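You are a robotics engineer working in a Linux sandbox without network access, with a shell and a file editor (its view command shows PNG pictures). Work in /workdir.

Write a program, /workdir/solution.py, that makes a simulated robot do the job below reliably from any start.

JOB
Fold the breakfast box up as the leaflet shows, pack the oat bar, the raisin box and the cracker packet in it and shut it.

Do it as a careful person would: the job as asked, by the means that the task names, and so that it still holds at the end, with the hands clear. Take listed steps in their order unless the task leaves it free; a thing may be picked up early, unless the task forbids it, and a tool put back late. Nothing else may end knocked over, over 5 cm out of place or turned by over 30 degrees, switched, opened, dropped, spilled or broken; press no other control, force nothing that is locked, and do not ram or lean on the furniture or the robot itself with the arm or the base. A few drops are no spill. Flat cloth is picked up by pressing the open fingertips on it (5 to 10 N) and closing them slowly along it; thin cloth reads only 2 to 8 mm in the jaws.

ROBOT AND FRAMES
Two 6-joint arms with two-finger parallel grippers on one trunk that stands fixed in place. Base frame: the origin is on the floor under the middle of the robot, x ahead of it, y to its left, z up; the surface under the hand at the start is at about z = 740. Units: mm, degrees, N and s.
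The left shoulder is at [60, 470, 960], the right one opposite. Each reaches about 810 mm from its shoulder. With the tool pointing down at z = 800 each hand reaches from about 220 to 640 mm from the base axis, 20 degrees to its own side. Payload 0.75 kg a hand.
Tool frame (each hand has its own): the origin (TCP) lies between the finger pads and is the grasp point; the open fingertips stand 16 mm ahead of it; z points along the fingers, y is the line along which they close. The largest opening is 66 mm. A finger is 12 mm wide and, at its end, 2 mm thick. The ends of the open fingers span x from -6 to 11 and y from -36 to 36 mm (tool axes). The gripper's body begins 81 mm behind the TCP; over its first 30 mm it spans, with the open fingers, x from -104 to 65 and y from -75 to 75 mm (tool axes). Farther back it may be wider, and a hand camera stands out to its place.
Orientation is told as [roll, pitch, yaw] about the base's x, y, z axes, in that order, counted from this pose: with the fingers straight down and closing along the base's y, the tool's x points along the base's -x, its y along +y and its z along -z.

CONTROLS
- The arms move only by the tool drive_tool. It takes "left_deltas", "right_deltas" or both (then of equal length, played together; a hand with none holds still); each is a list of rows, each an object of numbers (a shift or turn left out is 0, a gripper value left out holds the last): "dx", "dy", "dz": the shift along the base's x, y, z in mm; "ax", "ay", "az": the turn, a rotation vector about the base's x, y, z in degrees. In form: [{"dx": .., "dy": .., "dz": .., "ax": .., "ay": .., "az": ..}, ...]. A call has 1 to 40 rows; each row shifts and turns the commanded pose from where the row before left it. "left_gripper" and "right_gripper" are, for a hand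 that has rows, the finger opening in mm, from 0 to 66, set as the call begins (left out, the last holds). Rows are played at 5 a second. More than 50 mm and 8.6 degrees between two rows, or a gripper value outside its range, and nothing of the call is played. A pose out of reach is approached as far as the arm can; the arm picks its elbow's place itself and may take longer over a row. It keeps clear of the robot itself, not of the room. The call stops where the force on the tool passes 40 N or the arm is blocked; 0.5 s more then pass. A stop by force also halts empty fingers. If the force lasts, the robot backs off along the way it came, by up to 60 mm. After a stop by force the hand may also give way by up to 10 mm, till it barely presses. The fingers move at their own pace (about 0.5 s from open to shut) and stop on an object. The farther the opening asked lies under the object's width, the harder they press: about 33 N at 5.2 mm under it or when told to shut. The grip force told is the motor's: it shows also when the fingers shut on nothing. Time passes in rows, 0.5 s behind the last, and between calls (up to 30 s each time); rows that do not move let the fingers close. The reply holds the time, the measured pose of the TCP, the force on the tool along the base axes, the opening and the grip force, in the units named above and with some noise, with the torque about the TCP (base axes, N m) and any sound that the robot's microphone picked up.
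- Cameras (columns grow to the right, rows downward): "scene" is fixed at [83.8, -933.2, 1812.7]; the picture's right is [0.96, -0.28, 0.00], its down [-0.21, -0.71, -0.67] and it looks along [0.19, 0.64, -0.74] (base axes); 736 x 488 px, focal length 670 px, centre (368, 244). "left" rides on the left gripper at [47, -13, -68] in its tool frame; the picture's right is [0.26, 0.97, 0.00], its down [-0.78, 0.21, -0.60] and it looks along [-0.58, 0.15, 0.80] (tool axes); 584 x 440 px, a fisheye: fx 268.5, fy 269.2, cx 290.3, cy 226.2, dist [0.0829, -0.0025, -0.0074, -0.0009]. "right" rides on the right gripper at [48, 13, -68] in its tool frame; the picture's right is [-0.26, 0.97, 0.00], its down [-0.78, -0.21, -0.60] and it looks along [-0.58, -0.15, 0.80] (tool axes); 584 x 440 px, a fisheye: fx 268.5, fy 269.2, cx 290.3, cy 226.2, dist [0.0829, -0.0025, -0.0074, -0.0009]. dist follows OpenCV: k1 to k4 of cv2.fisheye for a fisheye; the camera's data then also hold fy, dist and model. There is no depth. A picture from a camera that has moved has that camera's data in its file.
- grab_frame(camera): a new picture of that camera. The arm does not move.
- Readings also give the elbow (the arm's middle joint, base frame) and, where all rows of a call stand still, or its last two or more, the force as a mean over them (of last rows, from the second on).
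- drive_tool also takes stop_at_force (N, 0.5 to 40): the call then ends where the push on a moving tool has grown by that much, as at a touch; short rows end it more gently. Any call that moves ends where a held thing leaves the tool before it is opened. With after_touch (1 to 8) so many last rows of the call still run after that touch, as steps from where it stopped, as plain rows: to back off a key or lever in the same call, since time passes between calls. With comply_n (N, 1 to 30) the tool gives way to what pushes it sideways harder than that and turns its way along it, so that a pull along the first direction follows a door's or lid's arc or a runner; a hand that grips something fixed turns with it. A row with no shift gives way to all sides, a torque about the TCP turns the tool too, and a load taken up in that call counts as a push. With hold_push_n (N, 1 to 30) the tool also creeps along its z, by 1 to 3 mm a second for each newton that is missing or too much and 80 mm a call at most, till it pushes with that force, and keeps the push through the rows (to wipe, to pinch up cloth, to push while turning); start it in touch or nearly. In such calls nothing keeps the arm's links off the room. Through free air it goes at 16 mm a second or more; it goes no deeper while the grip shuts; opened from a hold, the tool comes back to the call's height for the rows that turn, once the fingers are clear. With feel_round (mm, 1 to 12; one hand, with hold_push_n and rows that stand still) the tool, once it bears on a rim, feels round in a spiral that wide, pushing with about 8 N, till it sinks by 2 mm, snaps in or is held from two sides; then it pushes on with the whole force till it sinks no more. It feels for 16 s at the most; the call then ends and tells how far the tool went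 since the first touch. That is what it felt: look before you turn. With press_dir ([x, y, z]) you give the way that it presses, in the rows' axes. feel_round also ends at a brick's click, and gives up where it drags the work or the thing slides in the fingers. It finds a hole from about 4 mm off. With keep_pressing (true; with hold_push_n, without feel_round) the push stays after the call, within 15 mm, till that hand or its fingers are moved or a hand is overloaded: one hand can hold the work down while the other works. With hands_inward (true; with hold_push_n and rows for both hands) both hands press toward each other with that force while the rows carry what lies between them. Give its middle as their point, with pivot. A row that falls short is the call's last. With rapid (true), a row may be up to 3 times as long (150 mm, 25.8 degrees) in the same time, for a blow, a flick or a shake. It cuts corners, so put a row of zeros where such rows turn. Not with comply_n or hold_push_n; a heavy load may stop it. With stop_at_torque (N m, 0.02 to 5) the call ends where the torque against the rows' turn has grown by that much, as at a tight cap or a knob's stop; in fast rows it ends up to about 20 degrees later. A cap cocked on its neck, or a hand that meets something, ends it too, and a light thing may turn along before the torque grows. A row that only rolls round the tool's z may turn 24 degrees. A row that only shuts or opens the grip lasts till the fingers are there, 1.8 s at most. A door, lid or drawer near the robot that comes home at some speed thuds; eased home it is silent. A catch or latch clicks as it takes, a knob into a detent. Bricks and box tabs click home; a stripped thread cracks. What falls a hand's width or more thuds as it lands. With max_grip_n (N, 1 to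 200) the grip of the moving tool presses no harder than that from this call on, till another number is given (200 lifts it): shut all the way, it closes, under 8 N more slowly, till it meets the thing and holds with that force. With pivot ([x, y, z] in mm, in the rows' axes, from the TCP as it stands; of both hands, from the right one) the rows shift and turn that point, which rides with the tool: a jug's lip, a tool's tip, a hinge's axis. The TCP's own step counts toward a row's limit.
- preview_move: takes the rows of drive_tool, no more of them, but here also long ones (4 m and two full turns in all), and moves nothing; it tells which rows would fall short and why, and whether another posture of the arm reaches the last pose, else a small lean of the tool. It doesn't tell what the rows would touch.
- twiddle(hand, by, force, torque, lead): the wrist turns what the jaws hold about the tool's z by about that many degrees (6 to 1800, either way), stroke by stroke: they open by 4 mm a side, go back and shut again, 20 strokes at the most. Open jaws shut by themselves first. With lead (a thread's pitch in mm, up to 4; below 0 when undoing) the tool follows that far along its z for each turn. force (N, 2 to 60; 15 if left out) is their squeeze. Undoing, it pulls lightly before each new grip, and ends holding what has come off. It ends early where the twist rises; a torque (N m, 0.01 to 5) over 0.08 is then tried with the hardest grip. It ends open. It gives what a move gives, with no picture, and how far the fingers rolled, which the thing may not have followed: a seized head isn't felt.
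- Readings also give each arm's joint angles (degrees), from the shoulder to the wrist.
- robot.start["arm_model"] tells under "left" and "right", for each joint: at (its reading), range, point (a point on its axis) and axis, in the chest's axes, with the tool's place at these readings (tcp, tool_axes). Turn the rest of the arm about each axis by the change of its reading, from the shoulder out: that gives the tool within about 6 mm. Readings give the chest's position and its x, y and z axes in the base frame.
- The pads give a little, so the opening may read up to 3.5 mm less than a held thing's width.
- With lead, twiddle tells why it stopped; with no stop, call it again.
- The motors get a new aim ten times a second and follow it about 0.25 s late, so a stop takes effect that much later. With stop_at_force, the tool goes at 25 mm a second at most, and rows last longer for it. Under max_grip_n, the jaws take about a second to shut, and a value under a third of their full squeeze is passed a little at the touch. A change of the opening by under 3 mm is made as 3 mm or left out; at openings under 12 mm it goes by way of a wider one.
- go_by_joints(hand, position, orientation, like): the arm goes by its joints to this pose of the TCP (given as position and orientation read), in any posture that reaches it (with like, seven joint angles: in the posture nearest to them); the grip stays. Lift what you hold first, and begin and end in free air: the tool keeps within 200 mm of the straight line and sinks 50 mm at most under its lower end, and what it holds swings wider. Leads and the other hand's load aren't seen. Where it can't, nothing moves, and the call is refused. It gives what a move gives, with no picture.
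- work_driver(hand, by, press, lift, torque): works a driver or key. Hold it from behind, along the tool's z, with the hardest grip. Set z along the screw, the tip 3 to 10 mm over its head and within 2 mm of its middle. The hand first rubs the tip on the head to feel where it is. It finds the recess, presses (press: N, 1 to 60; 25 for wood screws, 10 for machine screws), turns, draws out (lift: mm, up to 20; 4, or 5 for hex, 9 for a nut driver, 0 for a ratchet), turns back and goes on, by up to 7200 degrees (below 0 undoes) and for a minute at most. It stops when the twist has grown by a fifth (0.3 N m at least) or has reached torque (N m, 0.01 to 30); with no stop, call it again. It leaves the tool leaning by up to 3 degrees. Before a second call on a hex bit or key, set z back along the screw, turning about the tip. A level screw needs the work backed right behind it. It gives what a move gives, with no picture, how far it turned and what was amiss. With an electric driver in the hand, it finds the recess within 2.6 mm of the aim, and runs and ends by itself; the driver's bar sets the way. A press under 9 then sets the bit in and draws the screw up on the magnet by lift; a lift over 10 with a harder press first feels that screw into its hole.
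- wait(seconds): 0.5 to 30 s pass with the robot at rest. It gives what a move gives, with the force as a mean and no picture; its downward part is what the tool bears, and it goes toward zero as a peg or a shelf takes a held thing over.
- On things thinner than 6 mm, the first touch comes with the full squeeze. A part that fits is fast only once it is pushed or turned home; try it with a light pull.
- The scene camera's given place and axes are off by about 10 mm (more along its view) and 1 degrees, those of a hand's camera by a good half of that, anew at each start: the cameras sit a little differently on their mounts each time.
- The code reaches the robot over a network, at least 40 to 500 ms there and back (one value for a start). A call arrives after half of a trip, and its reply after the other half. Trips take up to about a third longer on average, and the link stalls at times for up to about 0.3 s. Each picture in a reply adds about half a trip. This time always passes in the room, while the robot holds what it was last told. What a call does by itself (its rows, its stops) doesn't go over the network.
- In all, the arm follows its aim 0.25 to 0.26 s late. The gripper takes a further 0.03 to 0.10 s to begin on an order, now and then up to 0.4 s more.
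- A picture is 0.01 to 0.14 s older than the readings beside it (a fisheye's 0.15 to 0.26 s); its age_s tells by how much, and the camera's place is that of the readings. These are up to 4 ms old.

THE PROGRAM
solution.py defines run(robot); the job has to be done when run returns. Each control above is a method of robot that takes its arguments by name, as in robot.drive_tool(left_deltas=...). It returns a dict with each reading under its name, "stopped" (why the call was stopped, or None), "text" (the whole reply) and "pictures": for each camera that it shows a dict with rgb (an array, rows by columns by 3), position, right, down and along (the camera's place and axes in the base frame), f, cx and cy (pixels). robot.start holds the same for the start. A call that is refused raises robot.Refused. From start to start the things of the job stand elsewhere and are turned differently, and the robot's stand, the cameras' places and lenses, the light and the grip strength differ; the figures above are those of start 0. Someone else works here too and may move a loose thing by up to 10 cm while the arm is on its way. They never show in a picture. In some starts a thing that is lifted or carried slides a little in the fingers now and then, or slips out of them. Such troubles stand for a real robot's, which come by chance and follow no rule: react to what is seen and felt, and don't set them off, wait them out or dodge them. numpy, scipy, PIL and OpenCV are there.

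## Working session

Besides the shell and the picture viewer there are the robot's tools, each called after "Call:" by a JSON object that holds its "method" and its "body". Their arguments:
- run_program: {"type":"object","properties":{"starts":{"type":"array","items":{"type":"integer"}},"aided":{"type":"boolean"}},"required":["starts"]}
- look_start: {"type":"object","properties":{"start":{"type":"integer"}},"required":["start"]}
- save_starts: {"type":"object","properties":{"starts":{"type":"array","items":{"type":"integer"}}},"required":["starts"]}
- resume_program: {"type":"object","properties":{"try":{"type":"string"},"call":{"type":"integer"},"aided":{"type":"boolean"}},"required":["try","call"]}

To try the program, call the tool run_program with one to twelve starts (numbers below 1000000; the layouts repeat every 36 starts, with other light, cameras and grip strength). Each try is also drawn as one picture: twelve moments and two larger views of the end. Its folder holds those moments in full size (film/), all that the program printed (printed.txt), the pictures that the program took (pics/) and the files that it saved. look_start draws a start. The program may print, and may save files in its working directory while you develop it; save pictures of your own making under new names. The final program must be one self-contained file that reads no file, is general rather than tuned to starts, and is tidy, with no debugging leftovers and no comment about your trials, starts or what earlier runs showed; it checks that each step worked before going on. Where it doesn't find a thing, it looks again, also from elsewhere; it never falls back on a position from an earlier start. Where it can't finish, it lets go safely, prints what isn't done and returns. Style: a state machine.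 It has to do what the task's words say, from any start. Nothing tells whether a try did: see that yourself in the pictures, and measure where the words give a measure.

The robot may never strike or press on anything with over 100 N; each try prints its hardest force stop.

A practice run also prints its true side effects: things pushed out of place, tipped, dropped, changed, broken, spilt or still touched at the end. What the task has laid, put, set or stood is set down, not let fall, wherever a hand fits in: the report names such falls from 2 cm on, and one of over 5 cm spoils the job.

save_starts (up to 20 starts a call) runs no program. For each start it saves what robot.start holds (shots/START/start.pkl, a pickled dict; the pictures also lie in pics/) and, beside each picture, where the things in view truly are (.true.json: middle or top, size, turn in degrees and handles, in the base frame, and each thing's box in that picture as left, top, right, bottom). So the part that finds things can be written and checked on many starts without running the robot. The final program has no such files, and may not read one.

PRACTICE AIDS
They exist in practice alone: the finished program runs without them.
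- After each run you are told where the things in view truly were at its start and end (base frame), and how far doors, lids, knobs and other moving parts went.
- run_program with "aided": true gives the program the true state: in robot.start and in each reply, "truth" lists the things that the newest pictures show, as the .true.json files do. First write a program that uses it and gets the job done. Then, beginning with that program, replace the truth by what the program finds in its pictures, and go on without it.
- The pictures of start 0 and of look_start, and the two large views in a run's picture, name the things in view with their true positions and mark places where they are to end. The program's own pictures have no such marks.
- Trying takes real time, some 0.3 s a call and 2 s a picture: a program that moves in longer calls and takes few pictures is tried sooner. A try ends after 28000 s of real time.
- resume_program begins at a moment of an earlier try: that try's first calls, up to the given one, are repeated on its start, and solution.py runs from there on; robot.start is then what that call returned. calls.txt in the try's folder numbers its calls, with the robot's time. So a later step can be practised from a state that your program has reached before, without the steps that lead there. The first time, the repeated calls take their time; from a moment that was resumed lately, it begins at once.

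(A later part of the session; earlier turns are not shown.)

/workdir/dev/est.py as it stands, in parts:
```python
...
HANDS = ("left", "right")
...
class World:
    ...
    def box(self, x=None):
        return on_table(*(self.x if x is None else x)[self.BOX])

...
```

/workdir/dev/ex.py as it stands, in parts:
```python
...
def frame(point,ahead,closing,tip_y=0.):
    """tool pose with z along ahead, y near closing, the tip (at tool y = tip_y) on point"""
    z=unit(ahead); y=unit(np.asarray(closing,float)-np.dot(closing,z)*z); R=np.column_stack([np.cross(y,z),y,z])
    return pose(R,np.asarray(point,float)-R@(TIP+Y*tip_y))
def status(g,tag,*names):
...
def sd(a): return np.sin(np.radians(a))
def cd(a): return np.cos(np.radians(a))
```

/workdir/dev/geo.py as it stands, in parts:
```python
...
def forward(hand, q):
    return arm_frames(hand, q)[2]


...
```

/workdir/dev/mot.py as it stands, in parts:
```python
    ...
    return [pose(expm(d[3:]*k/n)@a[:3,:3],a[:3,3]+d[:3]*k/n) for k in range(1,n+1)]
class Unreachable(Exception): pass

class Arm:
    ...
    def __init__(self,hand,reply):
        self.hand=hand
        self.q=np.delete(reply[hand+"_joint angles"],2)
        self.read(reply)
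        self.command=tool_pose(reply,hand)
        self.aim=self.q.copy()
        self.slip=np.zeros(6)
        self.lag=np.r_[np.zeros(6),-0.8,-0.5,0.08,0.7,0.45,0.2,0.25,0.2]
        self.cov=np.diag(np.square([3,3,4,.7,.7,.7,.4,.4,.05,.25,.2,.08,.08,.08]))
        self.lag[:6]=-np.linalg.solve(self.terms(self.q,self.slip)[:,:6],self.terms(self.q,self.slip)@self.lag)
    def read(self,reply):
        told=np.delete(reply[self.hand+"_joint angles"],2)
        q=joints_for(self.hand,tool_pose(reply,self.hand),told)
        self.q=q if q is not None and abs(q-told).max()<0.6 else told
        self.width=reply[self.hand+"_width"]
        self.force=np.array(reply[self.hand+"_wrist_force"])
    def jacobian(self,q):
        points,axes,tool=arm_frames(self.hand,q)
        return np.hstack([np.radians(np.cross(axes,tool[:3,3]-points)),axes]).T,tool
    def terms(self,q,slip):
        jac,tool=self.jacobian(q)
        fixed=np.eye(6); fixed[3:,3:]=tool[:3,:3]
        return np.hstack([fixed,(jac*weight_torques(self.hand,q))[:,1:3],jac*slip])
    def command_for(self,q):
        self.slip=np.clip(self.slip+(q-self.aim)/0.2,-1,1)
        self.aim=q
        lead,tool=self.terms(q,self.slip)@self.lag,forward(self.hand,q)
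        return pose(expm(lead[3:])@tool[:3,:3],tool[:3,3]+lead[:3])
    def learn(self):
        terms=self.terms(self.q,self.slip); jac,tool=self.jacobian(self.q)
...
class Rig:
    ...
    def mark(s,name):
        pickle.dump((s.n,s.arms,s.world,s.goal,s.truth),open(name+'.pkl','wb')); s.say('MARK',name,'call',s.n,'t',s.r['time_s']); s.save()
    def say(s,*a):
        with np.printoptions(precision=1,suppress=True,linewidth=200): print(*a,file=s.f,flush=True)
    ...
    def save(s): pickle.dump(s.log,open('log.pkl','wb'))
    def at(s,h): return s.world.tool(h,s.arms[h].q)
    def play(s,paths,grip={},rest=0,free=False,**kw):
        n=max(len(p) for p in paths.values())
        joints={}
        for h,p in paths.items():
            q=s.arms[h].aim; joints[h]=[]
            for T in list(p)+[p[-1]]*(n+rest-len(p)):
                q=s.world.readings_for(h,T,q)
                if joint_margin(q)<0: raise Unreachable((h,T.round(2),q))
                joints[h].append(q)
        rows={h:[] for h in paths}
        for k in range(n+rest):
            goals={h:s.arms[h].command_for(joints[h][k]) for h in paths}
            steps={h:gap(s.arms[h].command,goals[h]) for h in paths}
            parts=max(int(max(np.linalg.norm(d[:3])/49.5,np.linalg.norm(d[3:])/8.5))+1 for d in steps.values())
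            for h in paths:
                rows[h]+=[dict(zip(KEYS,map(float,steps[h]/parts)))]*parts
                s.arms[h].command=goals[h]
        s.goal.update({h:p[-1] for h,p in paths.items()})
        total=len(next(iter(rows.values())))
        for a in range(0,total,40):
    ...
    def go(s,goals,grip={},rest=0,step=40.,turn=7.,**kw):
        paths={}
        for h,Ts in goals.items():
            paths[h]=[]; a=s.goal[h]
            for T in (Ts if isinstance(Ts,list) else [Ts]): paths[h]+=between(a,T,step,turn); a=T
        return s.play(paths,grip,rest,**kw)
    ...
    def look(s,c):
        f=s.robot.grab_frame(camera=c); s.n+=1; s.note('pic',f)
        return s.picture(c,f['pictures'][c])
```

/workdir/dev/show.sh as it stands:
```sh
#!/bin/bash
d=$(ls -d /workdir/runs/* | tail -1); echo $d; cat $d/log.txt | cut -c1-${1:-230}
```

View /workdir/pics/m.png

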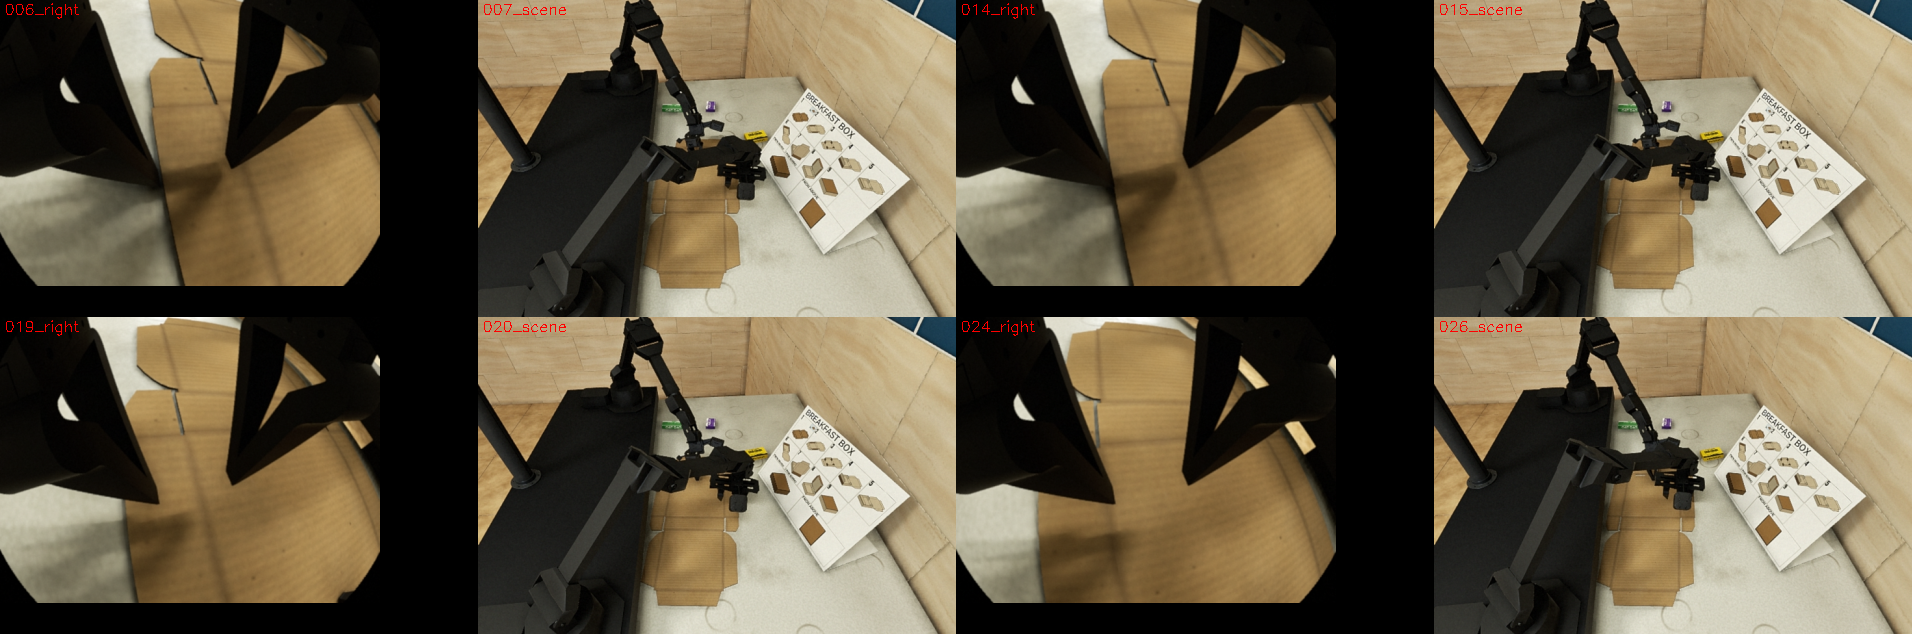

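```bash
cd /workdir; python3 - <<'EOF'
s=open('dev/mot.py').read()
s=s.replace('''    def command_for(self,q):
        self.slip=np.clip(self.slip+(q-self.aim)/0.2,-1,1)
        self.aim=q
        lead,tool=self.terms(q,self.slip)@self.lag,forward(self.hand,q)
''','''    def command_for(self,q):
        self.slip=np.clip(self.slip+(q-self.aim)/0.2,-1,1)
        self.aim=q
        jac,tool=self.jacobian(q)
        lead=self.terms(q,self.slip)@self.lag+jac@(jac[:3].T@self.push/STIFFNESS)
''')
s=s.replace("        self.slip=np.zeros(6)\n","        self.slip=np.zeros(6); self.push=np.zeros(3)\n")
s=s.replace("class Unreachable","STIFFNESS=np.array([300,290,230,60,100,60])*1000*np.radians(1)**2\nclass Unreachable")
s=s.replace("def play(s,paths,grip={},rest=0,free=False,**kw):","def play(s,paths,grip={},rest=0,free=False,push={},**kw):")
s=s.replace("        for k in range(n+rest):\n","        before={h:s.arms[h].push for h in push}\n        for k in range(n+rest):\n            for h in push: s.arms[h].push=before[h]+(np.asarray(push[h],float)-before[h])*min(1,(k+1)/n)\n")
s=s.replace("-0.8,-0.5,0.08,0.7,0.45,0.2,0.25,0.2]","-0.8,-0.5,0.08,0.8,0.55,0.2,0.25,0.2]")
open('dev/mot.py','w').write(s)
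EOF
cat > solution.py <<'EOF'
import sys; sys.path.insert(0,'/workdir/dev')
from ex import *
def run(robot):
    g=Rig(robot); g.world=pickle.load(open('/workdir/dev/W10.pkl','rb')); g.goal={h:g.at(h) for h in HANDS}
    B=g.world.box()
    def L(p): return B@frame(p,[0.15,-.45,-1],Y)
    def R(u,z,a=10,w=40): return B@frame([u,-70,z],[-sd(a),0.3,-cd(a)],X,w/2)
    for z,d in [(100,0),(130,20),(80,-20),(100,-40),(60,0),(80,10),(40,-20)]:
        g.go({'left':L([0,60-d,z]),'right':R(152+d,z)},grip={'left':0,'right':40},rest=1,free=True); status(g,'above')
    g.go({'left':L([0,60,15]),'right':R(152,15)},rest=1,free=True); status(g,'near')
    g.say(g.arms['left'].lag*10,g.arms['right'].lag*10); g.mark('near')
    g.go({'left':L([0,60,4]),'right':R(152,2)},rest=1,step=8); status(g,'down')
    g.go({'left':L([0,60,4]),'right':R(152,2)},push={'left':-15*Z,'right':-3*Z},rest=1,step=8); status(g,'press')
    g.mark('down'); g.show=['right']
    for lean,F in [(10,8),(10,15),(25,6),(25,14)]:
        g.say('lean',lean,'F',F)
        g.go({'right':[R(155,20,lean)]},push={'right':0*Z},rest=1,free=True)
        g.go({'right':[R(155,2,lean)]},push={'right':-2*Z},rest=1,step=8)
        g.go({'right':R(145,2,lean)},push={'right':-F*B[:3,0]-1*Z},rest=1,step=2); status(g,'in','side+')
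        for z in [3,5,8,12]:
            g.go({'right':R(145-z*z/96,z,lean)},push={'right':-F*B[:3,0]},rest=1); status(g,'up','side+')
    g.save()
EOF
```

```text
(no output)
```

Call:
{"method": "run_program", "body": {"starts": [10], "aided": true}}

```text
start 10: the program ran to its end; ended at 54 s after 38 calls; force stops 0; side effects: early box is still touched; picture: runs/006_start10/film.png
truly, at the start (base frame, mm): breakfast box middle [335.0, -22.0, 741.0], turned 175.0 degrees; oat bar middle [253.0, 392.0, 750.0], turned -6.0 degrees; breakfast box inside top [335.0, -24.0, 743.0], turned 175.0 degrees; raisin box middle [420.0, 389.0, 749.0], turned 81.0 degrees; cracker packet middle [583.0, 158.0, 750.0], turned 11.0 degrees; breakfast box right side middle [215.0, -12.0, 741.0], turned to 0.0 degrees (shut 90.0, open 0.0); breakfast box back wall middle [324.0, -148.0, 741.0], turned to -0.0 degrees (shut 90.0, open 0.0); breakfast box front wall middle [346.0, 103.0, 741.0], turned to -0.0 degrees (shut 90.0, open 0.0); breakfast box right back ear middle [204.0, -136.0, 741.0], turned to 0.0 degrees (shut 90.0, open 0.0); breakfast box right front ear middle [226.0, 115.0, 741.0], turned to -0.0 degrees (shut 90.0, open 0.0); breakfast box wall top middle [348.0, 130.0, 741.0], turned to -0.0 degrees (shut 90.0, open 0.0); breakfast box left side middle [455.0, -33.0, 741.0], turned to 0.0 degrees (shut 90.0, open 0.0); breakfast box inner wall middle [351.0, 157.0, 741.0], turned to 0.0 degrees (shut 90.0, open 0.0); breakfast box left back ear middle [444.0, -158.0, 741.0], turned to 0.0 degrees (shut 90.0, open 0.0); breakfast box left front ear middle [466.0, 94.0, 741.0], turned to -0.0 degrees (shut 90.0, open 0.0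); breakfast box lid middle [313.0, -268.0, 741.0], turned to 0.0 degrees (shut 90.0, open 0.0)
truly, at the end (base frame, mm): breakfast box middle [331.0, -24.0, 741.0], turned 173.0 degrees; oat bar middle [253.0, 392.0, 750.0], turned -6.0 degrees; breakfast box inside top [330.0, -26.0, 743.0], turned 173.0 degrees; raisin box middle [420.0, 389.0, 749.0], turned 81.0 degrees; cracker packet middle [583.0, 158.0, 750.0], turned 11.0 degrees; breakfast box front wall middle [347.0, 100.0, 741.0], turned to 0.0 degrees (shut 90.0, open 0.0); breakfast box left back ear middle [434.0, -164.0, 742.0], turned to 0.0 degrees (shut 90.0, open 0.0); breakfast box left side middle [450.0, -40.0, 741.0], turned to 0.0 degrees (shut 90.0, open 0.0); breakfast box wall top middle [350.0, 127.0, 742.0], turned to -0.0 degrees (shut 90.0, open 0.0); breakfast box inner wall middle [354.0, 154.0, 742.0], turned to -0.0 degrees (shut 90.0, open 0.0); breakfast box left front ear middle [466.0, 87.0, 741.0], turned to 0.0 degrees (shut 90.0, open 0.0); breakfast box back wall middle [315.0, -149.0, 741.0], turned to 0.0 degrees (shut 90.0, open 0.0); breakfast box right front ear middle [227.0, 117.0, 742.0], turned to 0.0 degrees (shut 90.0, open 0.0); breakfast box right side middle [211.0, -9.0, 741.0], turned to 0.0 degrees (shut 90.0, open 0.0); breakfast box left lid wing middle [409.0, -286.0, 742.0], turned to 0.0 degrees (shut 90.0, open 0.0); breakfast box lid middle [299.0, -269.0, 741.0], turned to -0.0 degrees (shut 90.0, open 0.0)
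truly, parts that move: breakfast box right side turns from 90 (shut) to 0 (open) degrees: 0 at the start, 0 to 0 on the way, 0 at the end; breakfast box back wall turns from 90 (shut) to 0 (open) degrees: -0 at the start, -0 to -0 on the way, 0 at the end; breakfast box front wall turns from 90 (shut) to 0 (open) degrees: -0 at the start, -0 to -0 on the way, 0 at the end; breakfast box right back ear turns from 90 (shut) to 0 (open) degrees: 0 at the start, 0 to 0 on the way, 0 at the end; breakfast box right front ear turns from 90 (shut) to 0 (open) degrees: -0 at the start, -0 to -0 on the way, 0 at the end; breakfast box wall top turns from 90 (shut) to 0 (open) degrees: -0 at the start, -0 to -0 on the way, -0 at the end; breakfast box left side turns from 90 (shut) to 0 (open) degrees: 0 at the start, 0 to 3.2 on the way, 0 at the end; breakfast box inner wall turns from 90 (shut) to 0 (open) degrees: 0 at the start, 0 to 0 on the way, -0 at the end
```

```bash
cd /workdir; dev/show.sh
```

```text
/workdir/runs/006_start10
above n 1 box [335.0, -22.0, 741.0] 175.0 0 l tip [ 0.2 59.3 97.8] err [ 0.2 -0.6 -2.2] F [-6.   5.5  1.3] r tip [132.  -73.6  98.5] err [-0.2 -2.6 -4.7] F [-7.1 -5.8  1.1]
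above n 2 box [335.0, -22.0, 741.0] 175.0 0 l tip [ -1.4  40.6 129.5] err [-1.3  0.5 -0.5] F [-0.3 -0.6 -5.7] r tip [153.2 -70.2 134.5] err [0.9 0.8 1.3] F [-11.   -9.3  -0.5]
above n 3 box [335.0, -22.0, 741.0] 175.0 0 l tip [ 0.1 82.6 77.9] err [ 0.1  2.6 -2.1] F [ 0.6 -0.8  4.1] r tip [110.4 -69.3  81. ] err [-1.9  1.7 -2.1] F [10.7  9.9 -3.5]
above n 4 box [335.0, -22.0, 741.0] 175.0 0 l tip [ -1.1  99.6 100.3] err [-1.1 -0.5  0.3] F [ 6.2 -6.  -4.6] r tip [ 92.4 -68.9 103.4] err [0.1 2.1 0.2] F [ 9.   9.4 -3.3]
above n 5 box [335.0, -22.0, 741.0] 175.0 0 l tip [-0.2 59.2 60.4] err [-0.2 -0.8  0.5] F [-5.4  5.7  3. ] r tip [133.1 -71.4  64.6] err [ 0.8 -0.5  1.4] F [-9.8 -7.7  1.1]
above n 6 box [335.0, -22.0, 741.0] 175.0 0 l tip [-0.2 50.8 78.2] err [-0.1  0.7 -1.7] F [-0.2  0.1 -4.8] r tip [141.6 -69.9  83.2] err [-0.7  1.   0.1] F [-5.  -3.6 -1. ]
above n 7 box [335.0, -22.0, 741.0] 175.0 0 l tip [-1.5 79.9 39.2] err [-1.5 -0.2 -0.7] F [ 1.1 -1.3  2.7] r tip [111.9 -71.8  41.8] err [-0.3 -0.7 -1.4] F [11.2  9.7 -3.9]
near n 8 box [335.0, -22.0, 741.0] 175.0 0 l tip [-0.7 60.  15.2] err [-0.7 -0.1  0.2] F [-5.6  5.2  4.1] r tip [133.7 -71.4  19. ] err [ 1.4 -0.5  0.8] F [-9.9 -7.7  2.8]
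[ -5.9   5.5 -41.1  -1.    9.3   0.8  -8.7  -6.    0.7   7.8   4.4   1.8   1.9   1.7] [-18.3 -22.3 -93.1  13.3   6.7   0.7  -9.5  -5.3  -0.1   8.8   5.5   2.2   2.1   2.2]
MARK near call 8 t 12.9
down n 9 box [335.0, -23.0, 741.0] 175.0 0 l tip [ 0.5 59.4  5.2] err [ 0.5 -0.6  1.2] F [-5.4  4.7  4. ] r tip [134.5 -70.6   6.7] err [2.2 0.3 1.5] F [-7.7 -4.5  3.2]
press n 10 box [335.0, -23.0, 741.0] 175.0 0 l tip [ 1.9 59.1  4.6] err [ 1.8 -0.8  0.6] F [ 0.3  0.2 17.1] r tip [135.2 -70.1   6. ] err [2.8 0.7 0.8] F [-3.3 -3.8  4.9]
MARK down call 10 t 15.5
lean 10 F 8
in n 13 box [335.0, -23.0, 741.0] 175.0 0 side+ 0.0 r tip [124.9 -74.1   6.3] err [-0.3 -3.2  1.1] F [10.8  7.4 -3.2]
up n 14 box [335.0, -23.0, 741.0] 175.0 0 side+ 0.0 r tip [123.9 -74.9   6.9] err [-1.1 -3.9  0.7] F [ 6.7  2.4 -4. ]
up n 15 box [335.0, -23.0, 741.0] 175.0 0 side+ 0.1 r tip [123.7 -75.2   7. ] err [-1.1 -4.2 -1.2] F [12.6  8.9 -5.8]
up n 16 box [333.0, -24.0, 741.0] 174.0 0 side+ 1.0 r tip [121.9 -76.8   7.6] err [-2.5 -5.8 -3.6] F [11.9  6.5 -6.3]
up n 17 box [333.0, -24.0, 741.0] 174.0 0 side+ 3.2 r tip [120.7 -77.9   9.6] err [-2.8 -6.8 -5.5] F [12.1  7.9 -7.3]
lean 10 F 15
in n 20 box [332.0, -24.0, 741.0] 174.0 0 side+ 1.0 r tip [120.5 -74.6   6.9] err [-4.5 -3.7  1.7] F [13.4  8.1  0.2]
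up n 21 box [332.0, -24.0, 741.0] 174.0 0 side+ 1.0 r tip [120.3 -74.9   6.9] err [-4.6 -3.9  0.7] F [10.7  4.9 -2.3]
up n 22 box [332.0, -24.0, 741.0] 173.0 0 side+ 1.0 r tip [119.4 -76.1   6.9] err [-5.2 -5.1 -1.3] F [ 8.2  4.1 -3.1]
up n 23 box [331.0, -24.0, 741.0] 173.0 0 side+ 0.9 r tip [117.7 -78.2   7.3] err [-6.4 -7.2 -4. ] F [ 8.7  2.7 -3.8]
up n 24 box [331.0, -24.0, 741.0] 173.0 0 side+ 0.9 r tip [117.7 -78.5  10.3] err [-5.6 -7.4 -5. ] F [12.5  6.5 -5.6]
lean 25 F 6
in n 27 box [331.0, -24.0, 741.0] 173.0 0 side+ 0.2 r tip [128.5 -76.1  11.6] err [ 1.8 -3.7  1.9] F [14.3  9.  -2.2]
up n 28 box [331.0, -24.0, 741.0] 173.0 0 side+ 0.2 r tip [120.3 -69.8  11.5] err [-6.1  2.8  0.7] F [ 9.3  7.2 -4.5]
up n 29 box [331.0, -24.0, 741.0] 173.0 0 side+ 0.2 r tip [120.2 -71.   11.6] err [-6.   1.5 -1.2] F [12.8  9.6 -5.2]
up n 30 box [331.0, -24.0, 741.0] 173.0 0 side+ 0.2 r tip [119.7 -74.5  13. ] err [-6.  -1.8 -2.8] F [ 6.   4.4 -4.9]
up n 31 box [331.0, -24.0, 741.0] 173.0 0 side+ 0.2 r tip [117.5 -73.9  17.2] err [-7.3 -1.2 -2.6] F [13.1 10.3 -5. ]
lean 25 F 14
in n 34 box [331.0, -24.0, 741.0] 173.0 0 side+ 0.2 r tip [124.9 -76.5  12. ] err [-1.6 -4.   2.1] F [15.4  8.  -0.9]
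up n 35 box [331.0, -24.0, 741.0] 173.0 0 side+ 0.2 r tip [122.5 -76.4  11.8] err [-3.8 -3.9  0.9] F [10.3  4.6 -0.9]
up n 36 box [331.0, -24.0, 741.0] 173.0 0 side+ 0.2 r tip [120.6 -76.2  11.9] err [-5.5 -3.6 -1. ] F [13.6  6.9 -2.9]
up n 37 box [331.0, -24.0, 741.0] 173.0 0 side+ 0.2 r tip [119.3 -76.5  12.4] err [-6.3 -4.  -3.5] F [15.9  9.  -6.4]
up n 38 box [331.0, -24.0, 741.0] 173.0 0 side+ 0.0 r tip [106.1 -69.3  15.7] err [-18.3   3.5  -4.2] F [ 5.6  4.7 -4.3]
```

```bash
cd /workdir; cat > solution.py <<'EOF'
import sys; sys.path.insert(0,'/workdir/dev')
from ex import *
def run(robot):
    g=Rig(robot,'/workdir/runs/006_start10/near.pkl')
    B=g.world.box()
    def L(p): return B@frame(p,[0.3,-.9,-1],Y)
    def R(u,z,a=10,w=40): return B@frame([u,-40,z],[-sd(a),0.2,-cd(a)],X,w/2)
    g.go({'left':L([-30,-40,20]),'right':R(155,20)},rest=1,free=True); status(g,'near')
    g.go({'left':L([-30,-40,4]),'right':R(152,2)},rest=1,step=8); status(g,'down')
    g.go({'left':L([-30,-40,4]),'right':R(152,2)},push={'left':-18*Z,'right':-2*Z},rest=1,step=8); status(g,'press')
    g.show=['right']; F=7
    g.go({'right':R(145,2)},push={'right':-F*B[:3,0]-1*Z},rest=1,step=2); status(g,'in','side+')
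    for a in [5,10,15,22,30,45,60]:
        g.go({'right':R(96.5+48*cd(a),2+48*sd(a)-a/6)},push={'right':-F*(1-a/60)*B[:3,0]},rest=1,step=4); status(g,'arc%d'%a,'side+','fear+')
    g.look('right'); g.look('scene'); g.mark('up60')
    for a in [60,90,110,130,150]:
        if a<=90: g.go({'right':R(98+30*cd(a),30*sd(a))},rest=1,step=10)
        else: g.go({'right':[R(100,30),R(96.5+38*cd(a-5),38*sd(a)+3)]},rest=1,step=10)
        status(g,'push%d'%a,'side+','fear+')
        g.go({'right':[R(105,30),R(140,25)]},rest=1,step=10); status(g,'back','side+')
        g.go({'right':R(140,25)},rest=25); status(g,'wait','side+')
    g.look('right'); g.look('scene')
    g.save()
EOF
```

```text
(no output)
```

Call:
{"method": "resume_program", "body": {"try": "runs/006_start10", "call": 8, "aided": true}}

```text
start 10: the program ran to its end; ended at 84 s after 30 calls; force stops 0; side effects: early box is still touched; picture: runs/007_start10/film.png
truly, at the start (base frame, mm): breakfast box middle [335.0, -22.0, 741.0], turned 175.0 degrees; oat bar middle [253.0, 392.0, 750.0], turned -6.0 degrees; breakfast box inside top [335.0, -24.0, 743.0], turned 175.0 degrees; raisin box middle [420.0, 389.0, 749.0], turned 81.0 degrees; cracker packet middle [583.0, 158.0, 750.0], turned 11.0 degrees; breakfast box right side middle [215.0, -12.0, 741.0], turned to 0.0 degrees (shut 90.0, open 0.0); breakfast box back wall middle [324.0, -148.0, 741.0], turned to -0.0 degrees (shut 90.0, open 0.0); breakfast box front wall middle [346.0, 103.0, 741.0], turned to -0.0 degrees (shut 90.0, open 0.0); breakfast box right back ear middle [204.0, -136.0, 741.0], turned to 0.0 degrees (shut 90.0, open 0.0); breakfast box right front ear middle [226.0, 115.0, 741.0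], turned to -0.0 degrees (shut 90.0, open 0.0); breakfast box wall top middle [348.0, 130.0, 741.0], turned to -0.0 degrees (shut 90.0, open 0.0); breakfast box left side middle [455.0, -33.0, 741.0], turned to 0.0 degrees (shut 90.0, open 0.0); breakfast box inner wall middle [351.0, 157.0, 741.0], turned to 0.0 degrees (shut 90.0, open 0.0); breakfast box left back ear middle [444.0, -158.0, 741.0], turned to 0.0 degrees (shut 90.0, open 0.0); breakfast box left front ear middle [466.0, 94.0, 741.0], turned to -0.0 degrees (shut 90.0, open 0.0); breakfast box lid middle [313.0, -268.0, 741.0], turned to 0.0 degrees (shut 90.0, open 0.0)
truly, at the end (base frame, mm): breakfast box middle [335.0, -25.0, 741.0], turned 175.0 degrees; oat bar middle [253.0, 392.0, 750.0], turned -6.0 degrees; breakfast box inside top [334.0, -27.0, 743.0], turned 175.0 degrees; raisin box middle [420.0, 389.0, 749.0], turned 81.0 degrees; cracker packet middle [583.0, 158.0, 750.0], turned 11.0 degrees; breakfast box left side middle [455.0, -36.0, 742.0], turned to 0.5 degrees (shut 90.0, open 0.0); breakfast box left back ear middle [443.0, -161.0, 742.0], turned to 0.0 degrees (shut 90.0, open 0.0); breakfast box right side middle [214.0, -14.0, 742.0], turned to 0.1 degrees (shut 90.0, open 0.0); breakfast box back wall middle [323.0, -150.0, 741.0], turned to 0.1 degrees (shut 90.0, open 0.0); breakfast box right back ear middle [203.0, -138.0, 742.0], turned to 0.1 degrees (shut 90.0, open 0.0); breakfast box front wall middle [346.0, 100.0, 742.0], turned to -0.0 degrees (shut 90.0, open 0.0); breakfast box left front ear middle [466.0, 91.0, 742.0], turned to -0.0 degrees (shut 90.0, open 0.0); breakfast box right front ear middle [226.0, 113.0, 742.0], turned to -0.0 degrees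 (shut 90.0, open 0.0); breakfast box wall top middle [349.0, 128.0, 742.0], turned to -0.0 degrees (shut 90.0, open 0.0); breakfast box inner wall middle [351.0, 154.0, 742.0], turned to -0.0 degrees (shut 90.0, open 0.0); breakfast box left lid wing middle [422.0, -284.0, 742.0], turned to -0.0 degrees (shut 90.0, open 0.0)
truly, parts that move: breakfast box right side turns from 90 (shut) to 0 (open) degrees: 0 at the start, 0 to 0.1 on the way, 0.1 at the end; breakfast box back wall turns from 90 (shut) to 0 (open) degrees: -0 at the start, -0 to 0.1 on the way, 0.1 at the end; breakfast box front wall turns from 90 (shut) to 0 (open) degrees: -0 at the start, -0 to -0 on the way, -0 at the end; breakfast box right back ear turns from 90 (shut) to 0 (open) degrees: 0 at the start, 0 to 0.1 on the way, 0.1 at the end; breakfast box right front ear turns from 90 (shut) to 0 (open) degrees: -0 at the start, -0 to -0 on the way, -0 at the end; breakfast box wall top turns from 90 (shut) to 0 (open) degrees: -0 at the start, -0 to -0 on the way, -0 at the end; breakfast box left side turns from 90 (shut) to 0 (open) degrees: 0 at the start, 0 to 5.8 on the way, 0.5 at the end; breakfast box inner wall turns from 90 (shut) to 0 (open) degrees: 0 at the start, 0 to 0 on the way, -0 at the end
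```

```bash
cd /workdir; dev/show.sh
```

```text
/workdir/runs/007_start10
near n 9 box [335.0, -22.0, 741.0] 175.0 0 l tip [-29.5 -39.7  19.4] err [ 0.4  0.3 -0.5] F [-3.7  4.9  4.6] r tip [135.5 -40.1  24.6] err [0.2 0.6 1.2] F [-8.1 -8.2  2.4]
down n 10 box [335.0, -24.0, 741.0] 175.0 0 l tip [-28.2 -40.9   6.5] err [ 1.7 -0.8  2.4] F [-3.9  6.1  8.2] r tip [132.6 -42.2   5.9] err [ 0.3 -1.5  0.6] F [2.1 1.6 4.8]
press n 11 box [335.0, -24.0, 741.0] 175.0 0 l tip [-27.6 -40.6   6.2] err [ 2.4 -0.5  2.1] F [-1.   1.7 20.6] r tip [132.9 -42.1   5.8] err [ 0.6 -1.4  0.5] F [-3.8 -3.3  9. ]
in n 12 box [335.0, -24.0, 741.0] 175.0 0 side+ 0.0 r tip [124.9 -43.1   6.2] err [-0.3 -2.4  0.8] F [ 8.5  5.9 -3.7]
arc5 n 13 box [335.0, -24.0, 741.0] 175.0 0 side+ 1.2 fear+ -0.0 r tip [124.6 -43.4   7.3] err [ 0.1 -2.7 -1.4] F [14.4 11.  -5.1]
arc10 n 14 box [335.0, -25.0, 741.0] 175.0 0 side+ 3.2 fear+ -0.0 r tip [123.8 -44.5   9.2] err [-0.1 -3.8 -2.8] F [12.6 10.  -7.4]
arc15 n 15 box [335.0, -25.0, 741.0] 175.0 0 side+ 5.8 fear+ -0.0 r tip [123.6 -44.8  11.8] err [ 0.6 -4.1 -3.5] F [14.1 11.7 -8.4]
arc22 n 16 box [334.0, -25.0, 741.0] 175.0 0 side+ 0.5 fear+ -0.0 r tip [112.8 -41.4  15.9] err [-8.1 -0.6 -3.8] F [12.7 12.7 -4.7]
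arc30 n 17 box [334.0, -25.0, 741.0] 175.0 0 side+ 0.5 fear+ -0.0 r tip [112.5 -41.5  21.5] err [-5.5 -0.7 -2.9] F [11.4 11.7 -5.8]
arc45 n 18 box [335.0, -25.0, 741.0] 175.0 0 side+ 0.5 fear+ -0.0 r tip [109.1 -41.4  30. ] err [-1.5 -0.7 -1.8] F [11.2 11.4 -4.1]
arc60 n 19 box [335.0, -25.0, 741.0] 175.0 0 side+ 0.5 fear+ -0.0 r tip [100.9 -42.   35.4] err [ 0.1 -1.4 -1.5] F [10.7 12.2 -4.5]
MARK up60 call 21 t 28.6
push60 n 22 box [335.0, -25.0, 741.0] 175.0 0 side+ 0.5 fear+ -0.0 r tip [ 93.5 -42.2  28.7] err [ 0.2 -1.6 -0.6] F [10.3 10.5 -4.3]
back n 23 box [335.0, -25.0, 741.0] 175.0 0 side+ 0.5 r tip [119.5 -41.2  29.6] err [-0.7 -0.5  1.2] F [-10.  -10.3   1.9]
wait n 24 box [335.0, -25.0, 741.0] 175.0 0 side+ 0.5 r tip [120.1 -40.6  29.4] err [-0.2  0.1  1. ] F [-7.1 -6.3  1.7]
push90 n 25 box [335.0, -25.0, 741.0] 175.0 0 side+ 0.5 fear+ -0.0 r tip [ 77.5 -41.5  32.4] err [-0.8 -0.8 -0.9] F [ 9.4 10.8 -4.2]
back n 26 box [335.0, -25.0, 741.0] 175.0 0 side+ 0.5 r tip [119.7 -40.6  29.4] err [-0.6  0.   1. ] F [-9.5 -8.8  1.9]
wait n 27 box [335.0, -25.0, 741.0] 175.0 0 side+ 0.5 r tip [120.2 -40.5  29.2] err [-0.1  0.2  0.8] F [-6.7 -6.   1.8]
push110 n 28 box [335.0, -25.0, 741.0] 175.0 0 side+ 0.5 fear+ -0.0 r tip [ 66.5 -42.   41.5] err [-0.5 -1.4 -0.6] F [ 6.7  6.6 -3.8]
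back n 29 box [335.0, -25.0, 741.0] 175.0 0 side+ 0.5 r tip [119.9 -40.7  29.2] err [-0.3 -0.1  0.8] F [-9.4 -9.   1.3]
wait n 30 box [335.0, -25.0, 741.0] 175.0 0 side+ 0.5 r tip [120.4 -40.6  29. ] err [0.1 0.1 0.6] F [-7.4 -6.7  2.1]
push130 n 31 box [335.0, -25.0, 741.0] 175.0 0 side+ 0.5 fear+ -0.0 r tip [ 55.9 -41.8  35. ] err [ 0.9 -1.1 -0.4] F [ 8.7 10.8 -4.3]
back n 32 box [335.0, -25.0, 741.0] 175.0 0 side+ 0.5 r tip [119.4 -40.5  28.7] err [-0.9  0.2  0.4] F [-10.5 -10.5   2.1]
wait n 33 box [335.0, -25.0, 741.0] 175.0 0 side+ 0.5 r tip [120.  -40.2  28.9] err [-0.3  0.6  0.6] F [-6.6 -7.1  0.7]
push150 n 34 box [335.0, -25.0, 741.0] 175.0 0 side+ 0.5 fear+ -0.0 r tip [ 45.8 -42.1  25. ] err [ 0.2 -1.4 -0.3] F [ 8.8 10.7 -4.7]
back n 35 box [335.0, -25.0, 741.0] 175.0 0 side+ 0.5 r tip [119.7 -40.3  29.3] err [-0.6  0.3  0.9] F [-10.4  -9.9   1. ]
wait n 36 box [335.0, -25.0, 741.0] 175.0 0 side+ 0.5 r tip [120.1 -40.1  29.2] err [-0.2  0.6  0.8] F [-6.5 -7.   2. ]
```

```bash
cd /workdir; sed -i 's/STIFFNESS=np.array(\[300,/STIFFNESS=np.array([200,/' dev/mot.py; python3 - <<'EOF'
s=open('solution.py').read()
s=s.replace("F=7","F=12").replace("-F*(1-a/60)*B[:3,0]","min(1,(60-a)/30)*F*B[:3,:3]@[-cd(a),0,0.3*cd(a)]").replace("-18*Z","-20*Z")
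open('solution.py','w').write(s)
EOF
```

```text
(no output)
```

Call:
{"method": "resume_program", "body": {"try": "runs/006_start10", "call": 8, "aided": true}}

```text
start 10: the program ran to its end; ended at 83 s after 30 calls; force stops 0; side effects: early box is still touched; picture: runs/008_start10/film.png
truly, at the start (base frame, mm): breakfast box middle [335.0, -22.0, 741.0], turned 175.0 degrees; oat bar middle [253.0, 392.0, 750.0], turned -6.0 degrees; breakfast box inside top [335.0, -24.0, 743.0], turned 175.0 degrees; raisin box middle [420.0, 389.0, 749.0], turned 81.0 degrees; cracker packet middle [583.0, 158.0, 750.0], turned 11.0 degrees; breakfast box right side middle [215.0, -12.0, 741.0], turned to 0.0 degrees (shut 90.0, open 0.0); breakfast box back wall middle [324.0, -148.0, 741.0], turned to -0.0 degrees (shut 90.0, open 0.0); breakfast box front wall middle [346.0, 103.0, 741.0], turned to -0.0 degrees (shut 90.0, open 0.0); breakfast box right back ear middle [204.0, -136.0, 741.0], turned to 0.0 degrees (shut 90.0, open 0.0); breakfast box right front ear middle [226.0, 115.0, 741.0], turned to -0.0 degrees (shut 90.0, open 0.0); breakfast box wall top middle [348.0, 130.0, 741.0], turned to -0.0 degrees (shut 90.0, open 0.0); breakfast box left side middle [455.0, -33.0, 741.0], turned to 0.0 degrees (shut 90.0, open 0.0); breakfast box inner wall middle [351.0, 157.0, 741.0], turned to 0.0 degrees (shut 90.0, open 0.0); breakfast box left back ear middle [444.0, -158.0, 741.0], turned to 0.0 degrees (shut 90.0, open 0.0); breakfast box left front ear middle [466.0, 94.0, 741.0], turned to -0.0 degrees (shut 90.0, open 0.0); breakfast box lid middle [313.0, -268.0, 741.0], turned to 0.0 degrees (shut 90.0, open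 0.0)
truly, at the end (base frame, mm): breakfast box middle [334.0, -25.0, 741.0], turned 174.0 degrees; oat bar middle [253.0, 392.0, 750.0], turned -6.0 degrees; breakfast box inside top [334.0, -27.0, 743.0], turned 174.0 degrees; raisin box middle [420.0, 389.0, 749.0], turned 81.0 degrees; cracker packet middle [583.0, 158.0, 750.0], turned 11.0 degrees; breakfast box left side middle [454.0, -37.0, 742.0], turned to 0.0 degrees (shut 90.0, open 0.0); breakfast box left back ear middle [442.0, -162.0, 742.0], turned to 0.1 degrees (shut 90.0, open 0.0); breakfast box right side middle [214.0, -14.0, 742.0], turned to 0.1 degrees (shut 90.0, open 0.0); breakfast box back wall middle [322.0, -151.0, 741.0], turned to 0.1 degrees (shut 90.0, open 0.0); breakfast box right back ear middle [202.0, -138.0, 742.0], turned to 0.1 degrees (shut 90.0, open 0.0); breakfast box front wall middle [346.0, 100.0, 742.0], turned to 0.0 degrees (shut 90.0, open 0.0); breakfast box right front ear middle [227.0, 113.0, 742.0], turned to -0.0 degrees (shut 90.0, open 0.0); breakfast box wall top middle [349.0, 127.0, 742.0], turned to -0.0 degrees (shut 90.0, open 0.0); breakfast box inner wall middle [352.0, 154.0, 742.0], turned to -0.0 degrees (shut 90.0, open 0.0); breakfast box left lid wing middle [420.0, -285.0, 742.0], turned to -0.0 degrees (shut 90.0, open 0.0); breakfast box lid middle [310.0, -271.0, 742.0], turned to -0.1 degrees (shut 90.0, open 0.0)
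truly, parts that move: breakfast box right side turns from 90 (shut) to 0 (open) degrees: 0 at the start, 0 to 0.1 on the way, 0.1 at the end; breakfast box back wall turns from 90 (shut) to 0 (open) degrees: -0 at the start, -0 to 0.1 on the way, 0.1 at the end; breakfast box front wall turns from 90 (shut) to 0 (open) degrees: -0 at the start, -0 to -0 on the way, 0 at the end; breakfast box right back ear turns from 90 (shut) to 0 (open) degrees: 0 at the start, 0 to 0.1 on the way, 0.1 at the end; breakfast box right front ear turns from 90 (shut) to 0 (open) degrees: -0 at the start, -0 to -0 on the way, -0 at the end; breakfast box wall top turns from 90 (shut) to 0 (open) degrees: -0 at the start, -0 to -0 on the way, -0 at the end; breakfast box left side turns from 90 (shut) to 0 (open) degrees: 0 at the start, 0 to 8.6 on the way, 0 at the end; breakfast box inner wall turns from 90 (shut) to 0 (open) degrees: 0 at the start, 0 to 0 on the way, -0 at the end
```

```bash
cd /workdir; dev/show.sh
```

```text
/workdir/runs/008_start10
near n 9 box [335.0, -22.0, 741.0] 175.0 0 l tip [-29.5 -39.7  19.4] err [ 0.4  0.3 -0.5] F [-3.7  4.9  4.6] r tip [135.5 -40.1  24.6] err [0.2 0.6 1.2] F [-8.1 -8.2  2.4]
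down n 10 box [335.0, -24.0, 741.0] 175.0 0 l tip [-28.7 -41.    6.4] err [ 1.2 -1.   2.4] F [-4.2  6.1  8. ] r tip [132.5 -42.4   5.9] err [ 0.2 -1.7  0.6] F [2.2 1.7 5.5]
press n 11 box [335.0, -24.0, 741.0] 175.0 0 l tip [-27.8 -40.8   6. ] err [ 2.1 -0.7  2. ] F [-0.7  1.7 22.4] r tip [132.7 -42.4   5.7] err [ 0.4 -1.8  0.3] F [-4.1 -4.2  9.6]
in n 12 box [335.0, -24.0, 741.0] 175.0 0 side+ 0.0 r tip [124.4 -42.8   6.6] err [-0.7 -2.2  1.2] F [16.3 11.1 -1.9]
arc5 n 13 box [335.0, -25.0, 741.0] 175.0 0 side+ 4.2 fear+ (-0.0) r tip [123.9 -43.5   9.9] err [-0.5 -2.9  1.2] F [10.   6.  -6.4]
arc10 n 14 box [334.0, -25.0, 741.0] 174.0 0 side+ 6.5 fear+ (-0.0) r tip [122.8 -45.1  11.9] err [-1.  -4.5 -0.2] F [10.5  3.2 -6.6]
arc15 n 15 box [334.0, -25.0, 741.0] 174.0 0 side+ 8.6 fear+ (-0.0) r tip [122.7 -45.4  13.9] err [-0.2 -4.7 -1.4] F [18.2 13.  -7.9]
arc22 n 16 box [334.0, -25.0, 741.0] 174.0 0 side+ 0.0 fear+ (-0.0) r tip [101.8 -33.1  18. ] err [-18.8   7.7  -1.8] F [ 9.9 11.7 -6. ]
arc30 n 17 box [334.0, -25.0, 741.0] 174.0 0 side+ 0.0 fear+ (-0.0) r tip [101.5 -34.2  24.2] err [-16.3   6.6  -0.3] F [ 9.6 11.3 -5.5]
arc45 n 18 box [334.0, -25.0, 741.0] 174.0 0 side+ 0.0 fear+ (-0.0) r tip [102.6 -37.5  31.4] err [-7.9  3.2 -0.4] F [10.2 11.9 -4.3]
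arc60 n 19 box [334.0, -25.0, 741.0] 174.0 0 side+ 0.0 fear+ (-0.0) r tip [ 99.6 -41.3  36.2] err [-1.1 -0.7 -0.8] F [10.5 11.2 -4.5]
MARK up60 call 21 t 28.6
push60 n 22 box [334.0, -25.0, 741.0] 174.0 0 side+ 0.0 fear+ (-0.0) r tip [ 92.8 -41.7  28.9] err [-0.4 -1.  -0.4] F [10.3 10.4 -5.1]
back n 23 box [334.0, -25.0, 741.0] 174.0 0 side+ 0.0 r tip [119.3 -40.6  29.6] err [-1.   0.1  1.2] F [ -9.5 -10.3   2.6]
wait n 24 box [334.0, -25.0, 741.0] 174.0 0 side+ 0.0 r tip [119.9 -40.5  29.5] err [-0.4  0.1  1.1] F [-6.8 -7.1  2. ]
push90 n 25 box [334.0, -25.0, 741.0] 174.0 0 side+ 0.0 fear+ (-0.0) r tip [ 78.8 -42.1  33. ] err [ 0.5 -1.4 -0.3] F [10.6 11.3 -4.4]
back n 26 box [334.0, -25.0, 741.0] 174.0 0 side+ 0.0 r tip [119.8 -41.   29.8] err [-0.5 -0.4  1.4] F [-9.8 -9.6  2.8]
wait n 27 box [334.0, -25.0, 741.0] 174.0 0 side+ 0.0 r tip [120.4 -40.6  29.5] err [0.1 0.1 1.1] F [-5.9 -6.8  1.8]
push110 n 28 box [334.0, -25.0, 741.0] 174.0 0 side+ 0.0 fear+ (-0.0) r tip [ 66.8 -41.9  41.6] err [-0.2 -1.2 -0.5] F [ 9.8 10.1 -4.3]
back n 29 box [334.0, -25.0, 741.0] 174.0 0 side+ 0.0 r tip [119.8 -40.4  29.3] err [-0.4  0.2  0.9] F [-10.8  -9.5   1.3]
wait n 30 box [334.0, -25.0, 741.0] 174.0 0 side+ 0.0 r tip [120.3 -40.2  29.3] err [0.1 0.5 0.9] F [-7.1 -7.1  1.6]
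push130 n 31 box [334.0, -25.0, 741.0] 174.0 0 side+ 0.0 fear+ (-0.0) r tip [ 55.5 -40.9  35.5] err [ 0.5 -0.3  0.1] F [ 8.7 10.1 -4.9]
back n 32 box [334.0, -25.0, 741.0] 174.0 0 side+ 0.0 r tip [118.8 -40.8  29.2] err [-1.5 -0.1  0.9] F [-10.   -9.4   2.8]
wait n 33 box [334.0, -25.0, 741.0] 174.0 0 side+ 0.0 r tip [119.3 -40.5  29.4] err [-1.   0.2  1. ] F [-6.7 -6.5  2.2]
push150 n 34 box [334.0, -25.0, 741.0] 174.0 0 side+ 0.0 fear+ (-0.0) r tip [ 45.6 -42.2  25.7] err [-0.  -1.5  0.4] F [ 9.  10.3 -5.1]
back n 35 box [334.0, -25.0, 741.0] 174.0 0 side+ 0.0 r tip [118.8 -40.4  29.2] err [-1.5  0.2  0.8] F [-10.5 -10.6   1.8]
wait n 36 box [334.0, -25.0, 741.0] 174.0 0 side+ 0.0 r tip [119.5 -40.1  29.2] err [-0.8  0.5  0.8] F [-6.5 -6.9  2.5]
```

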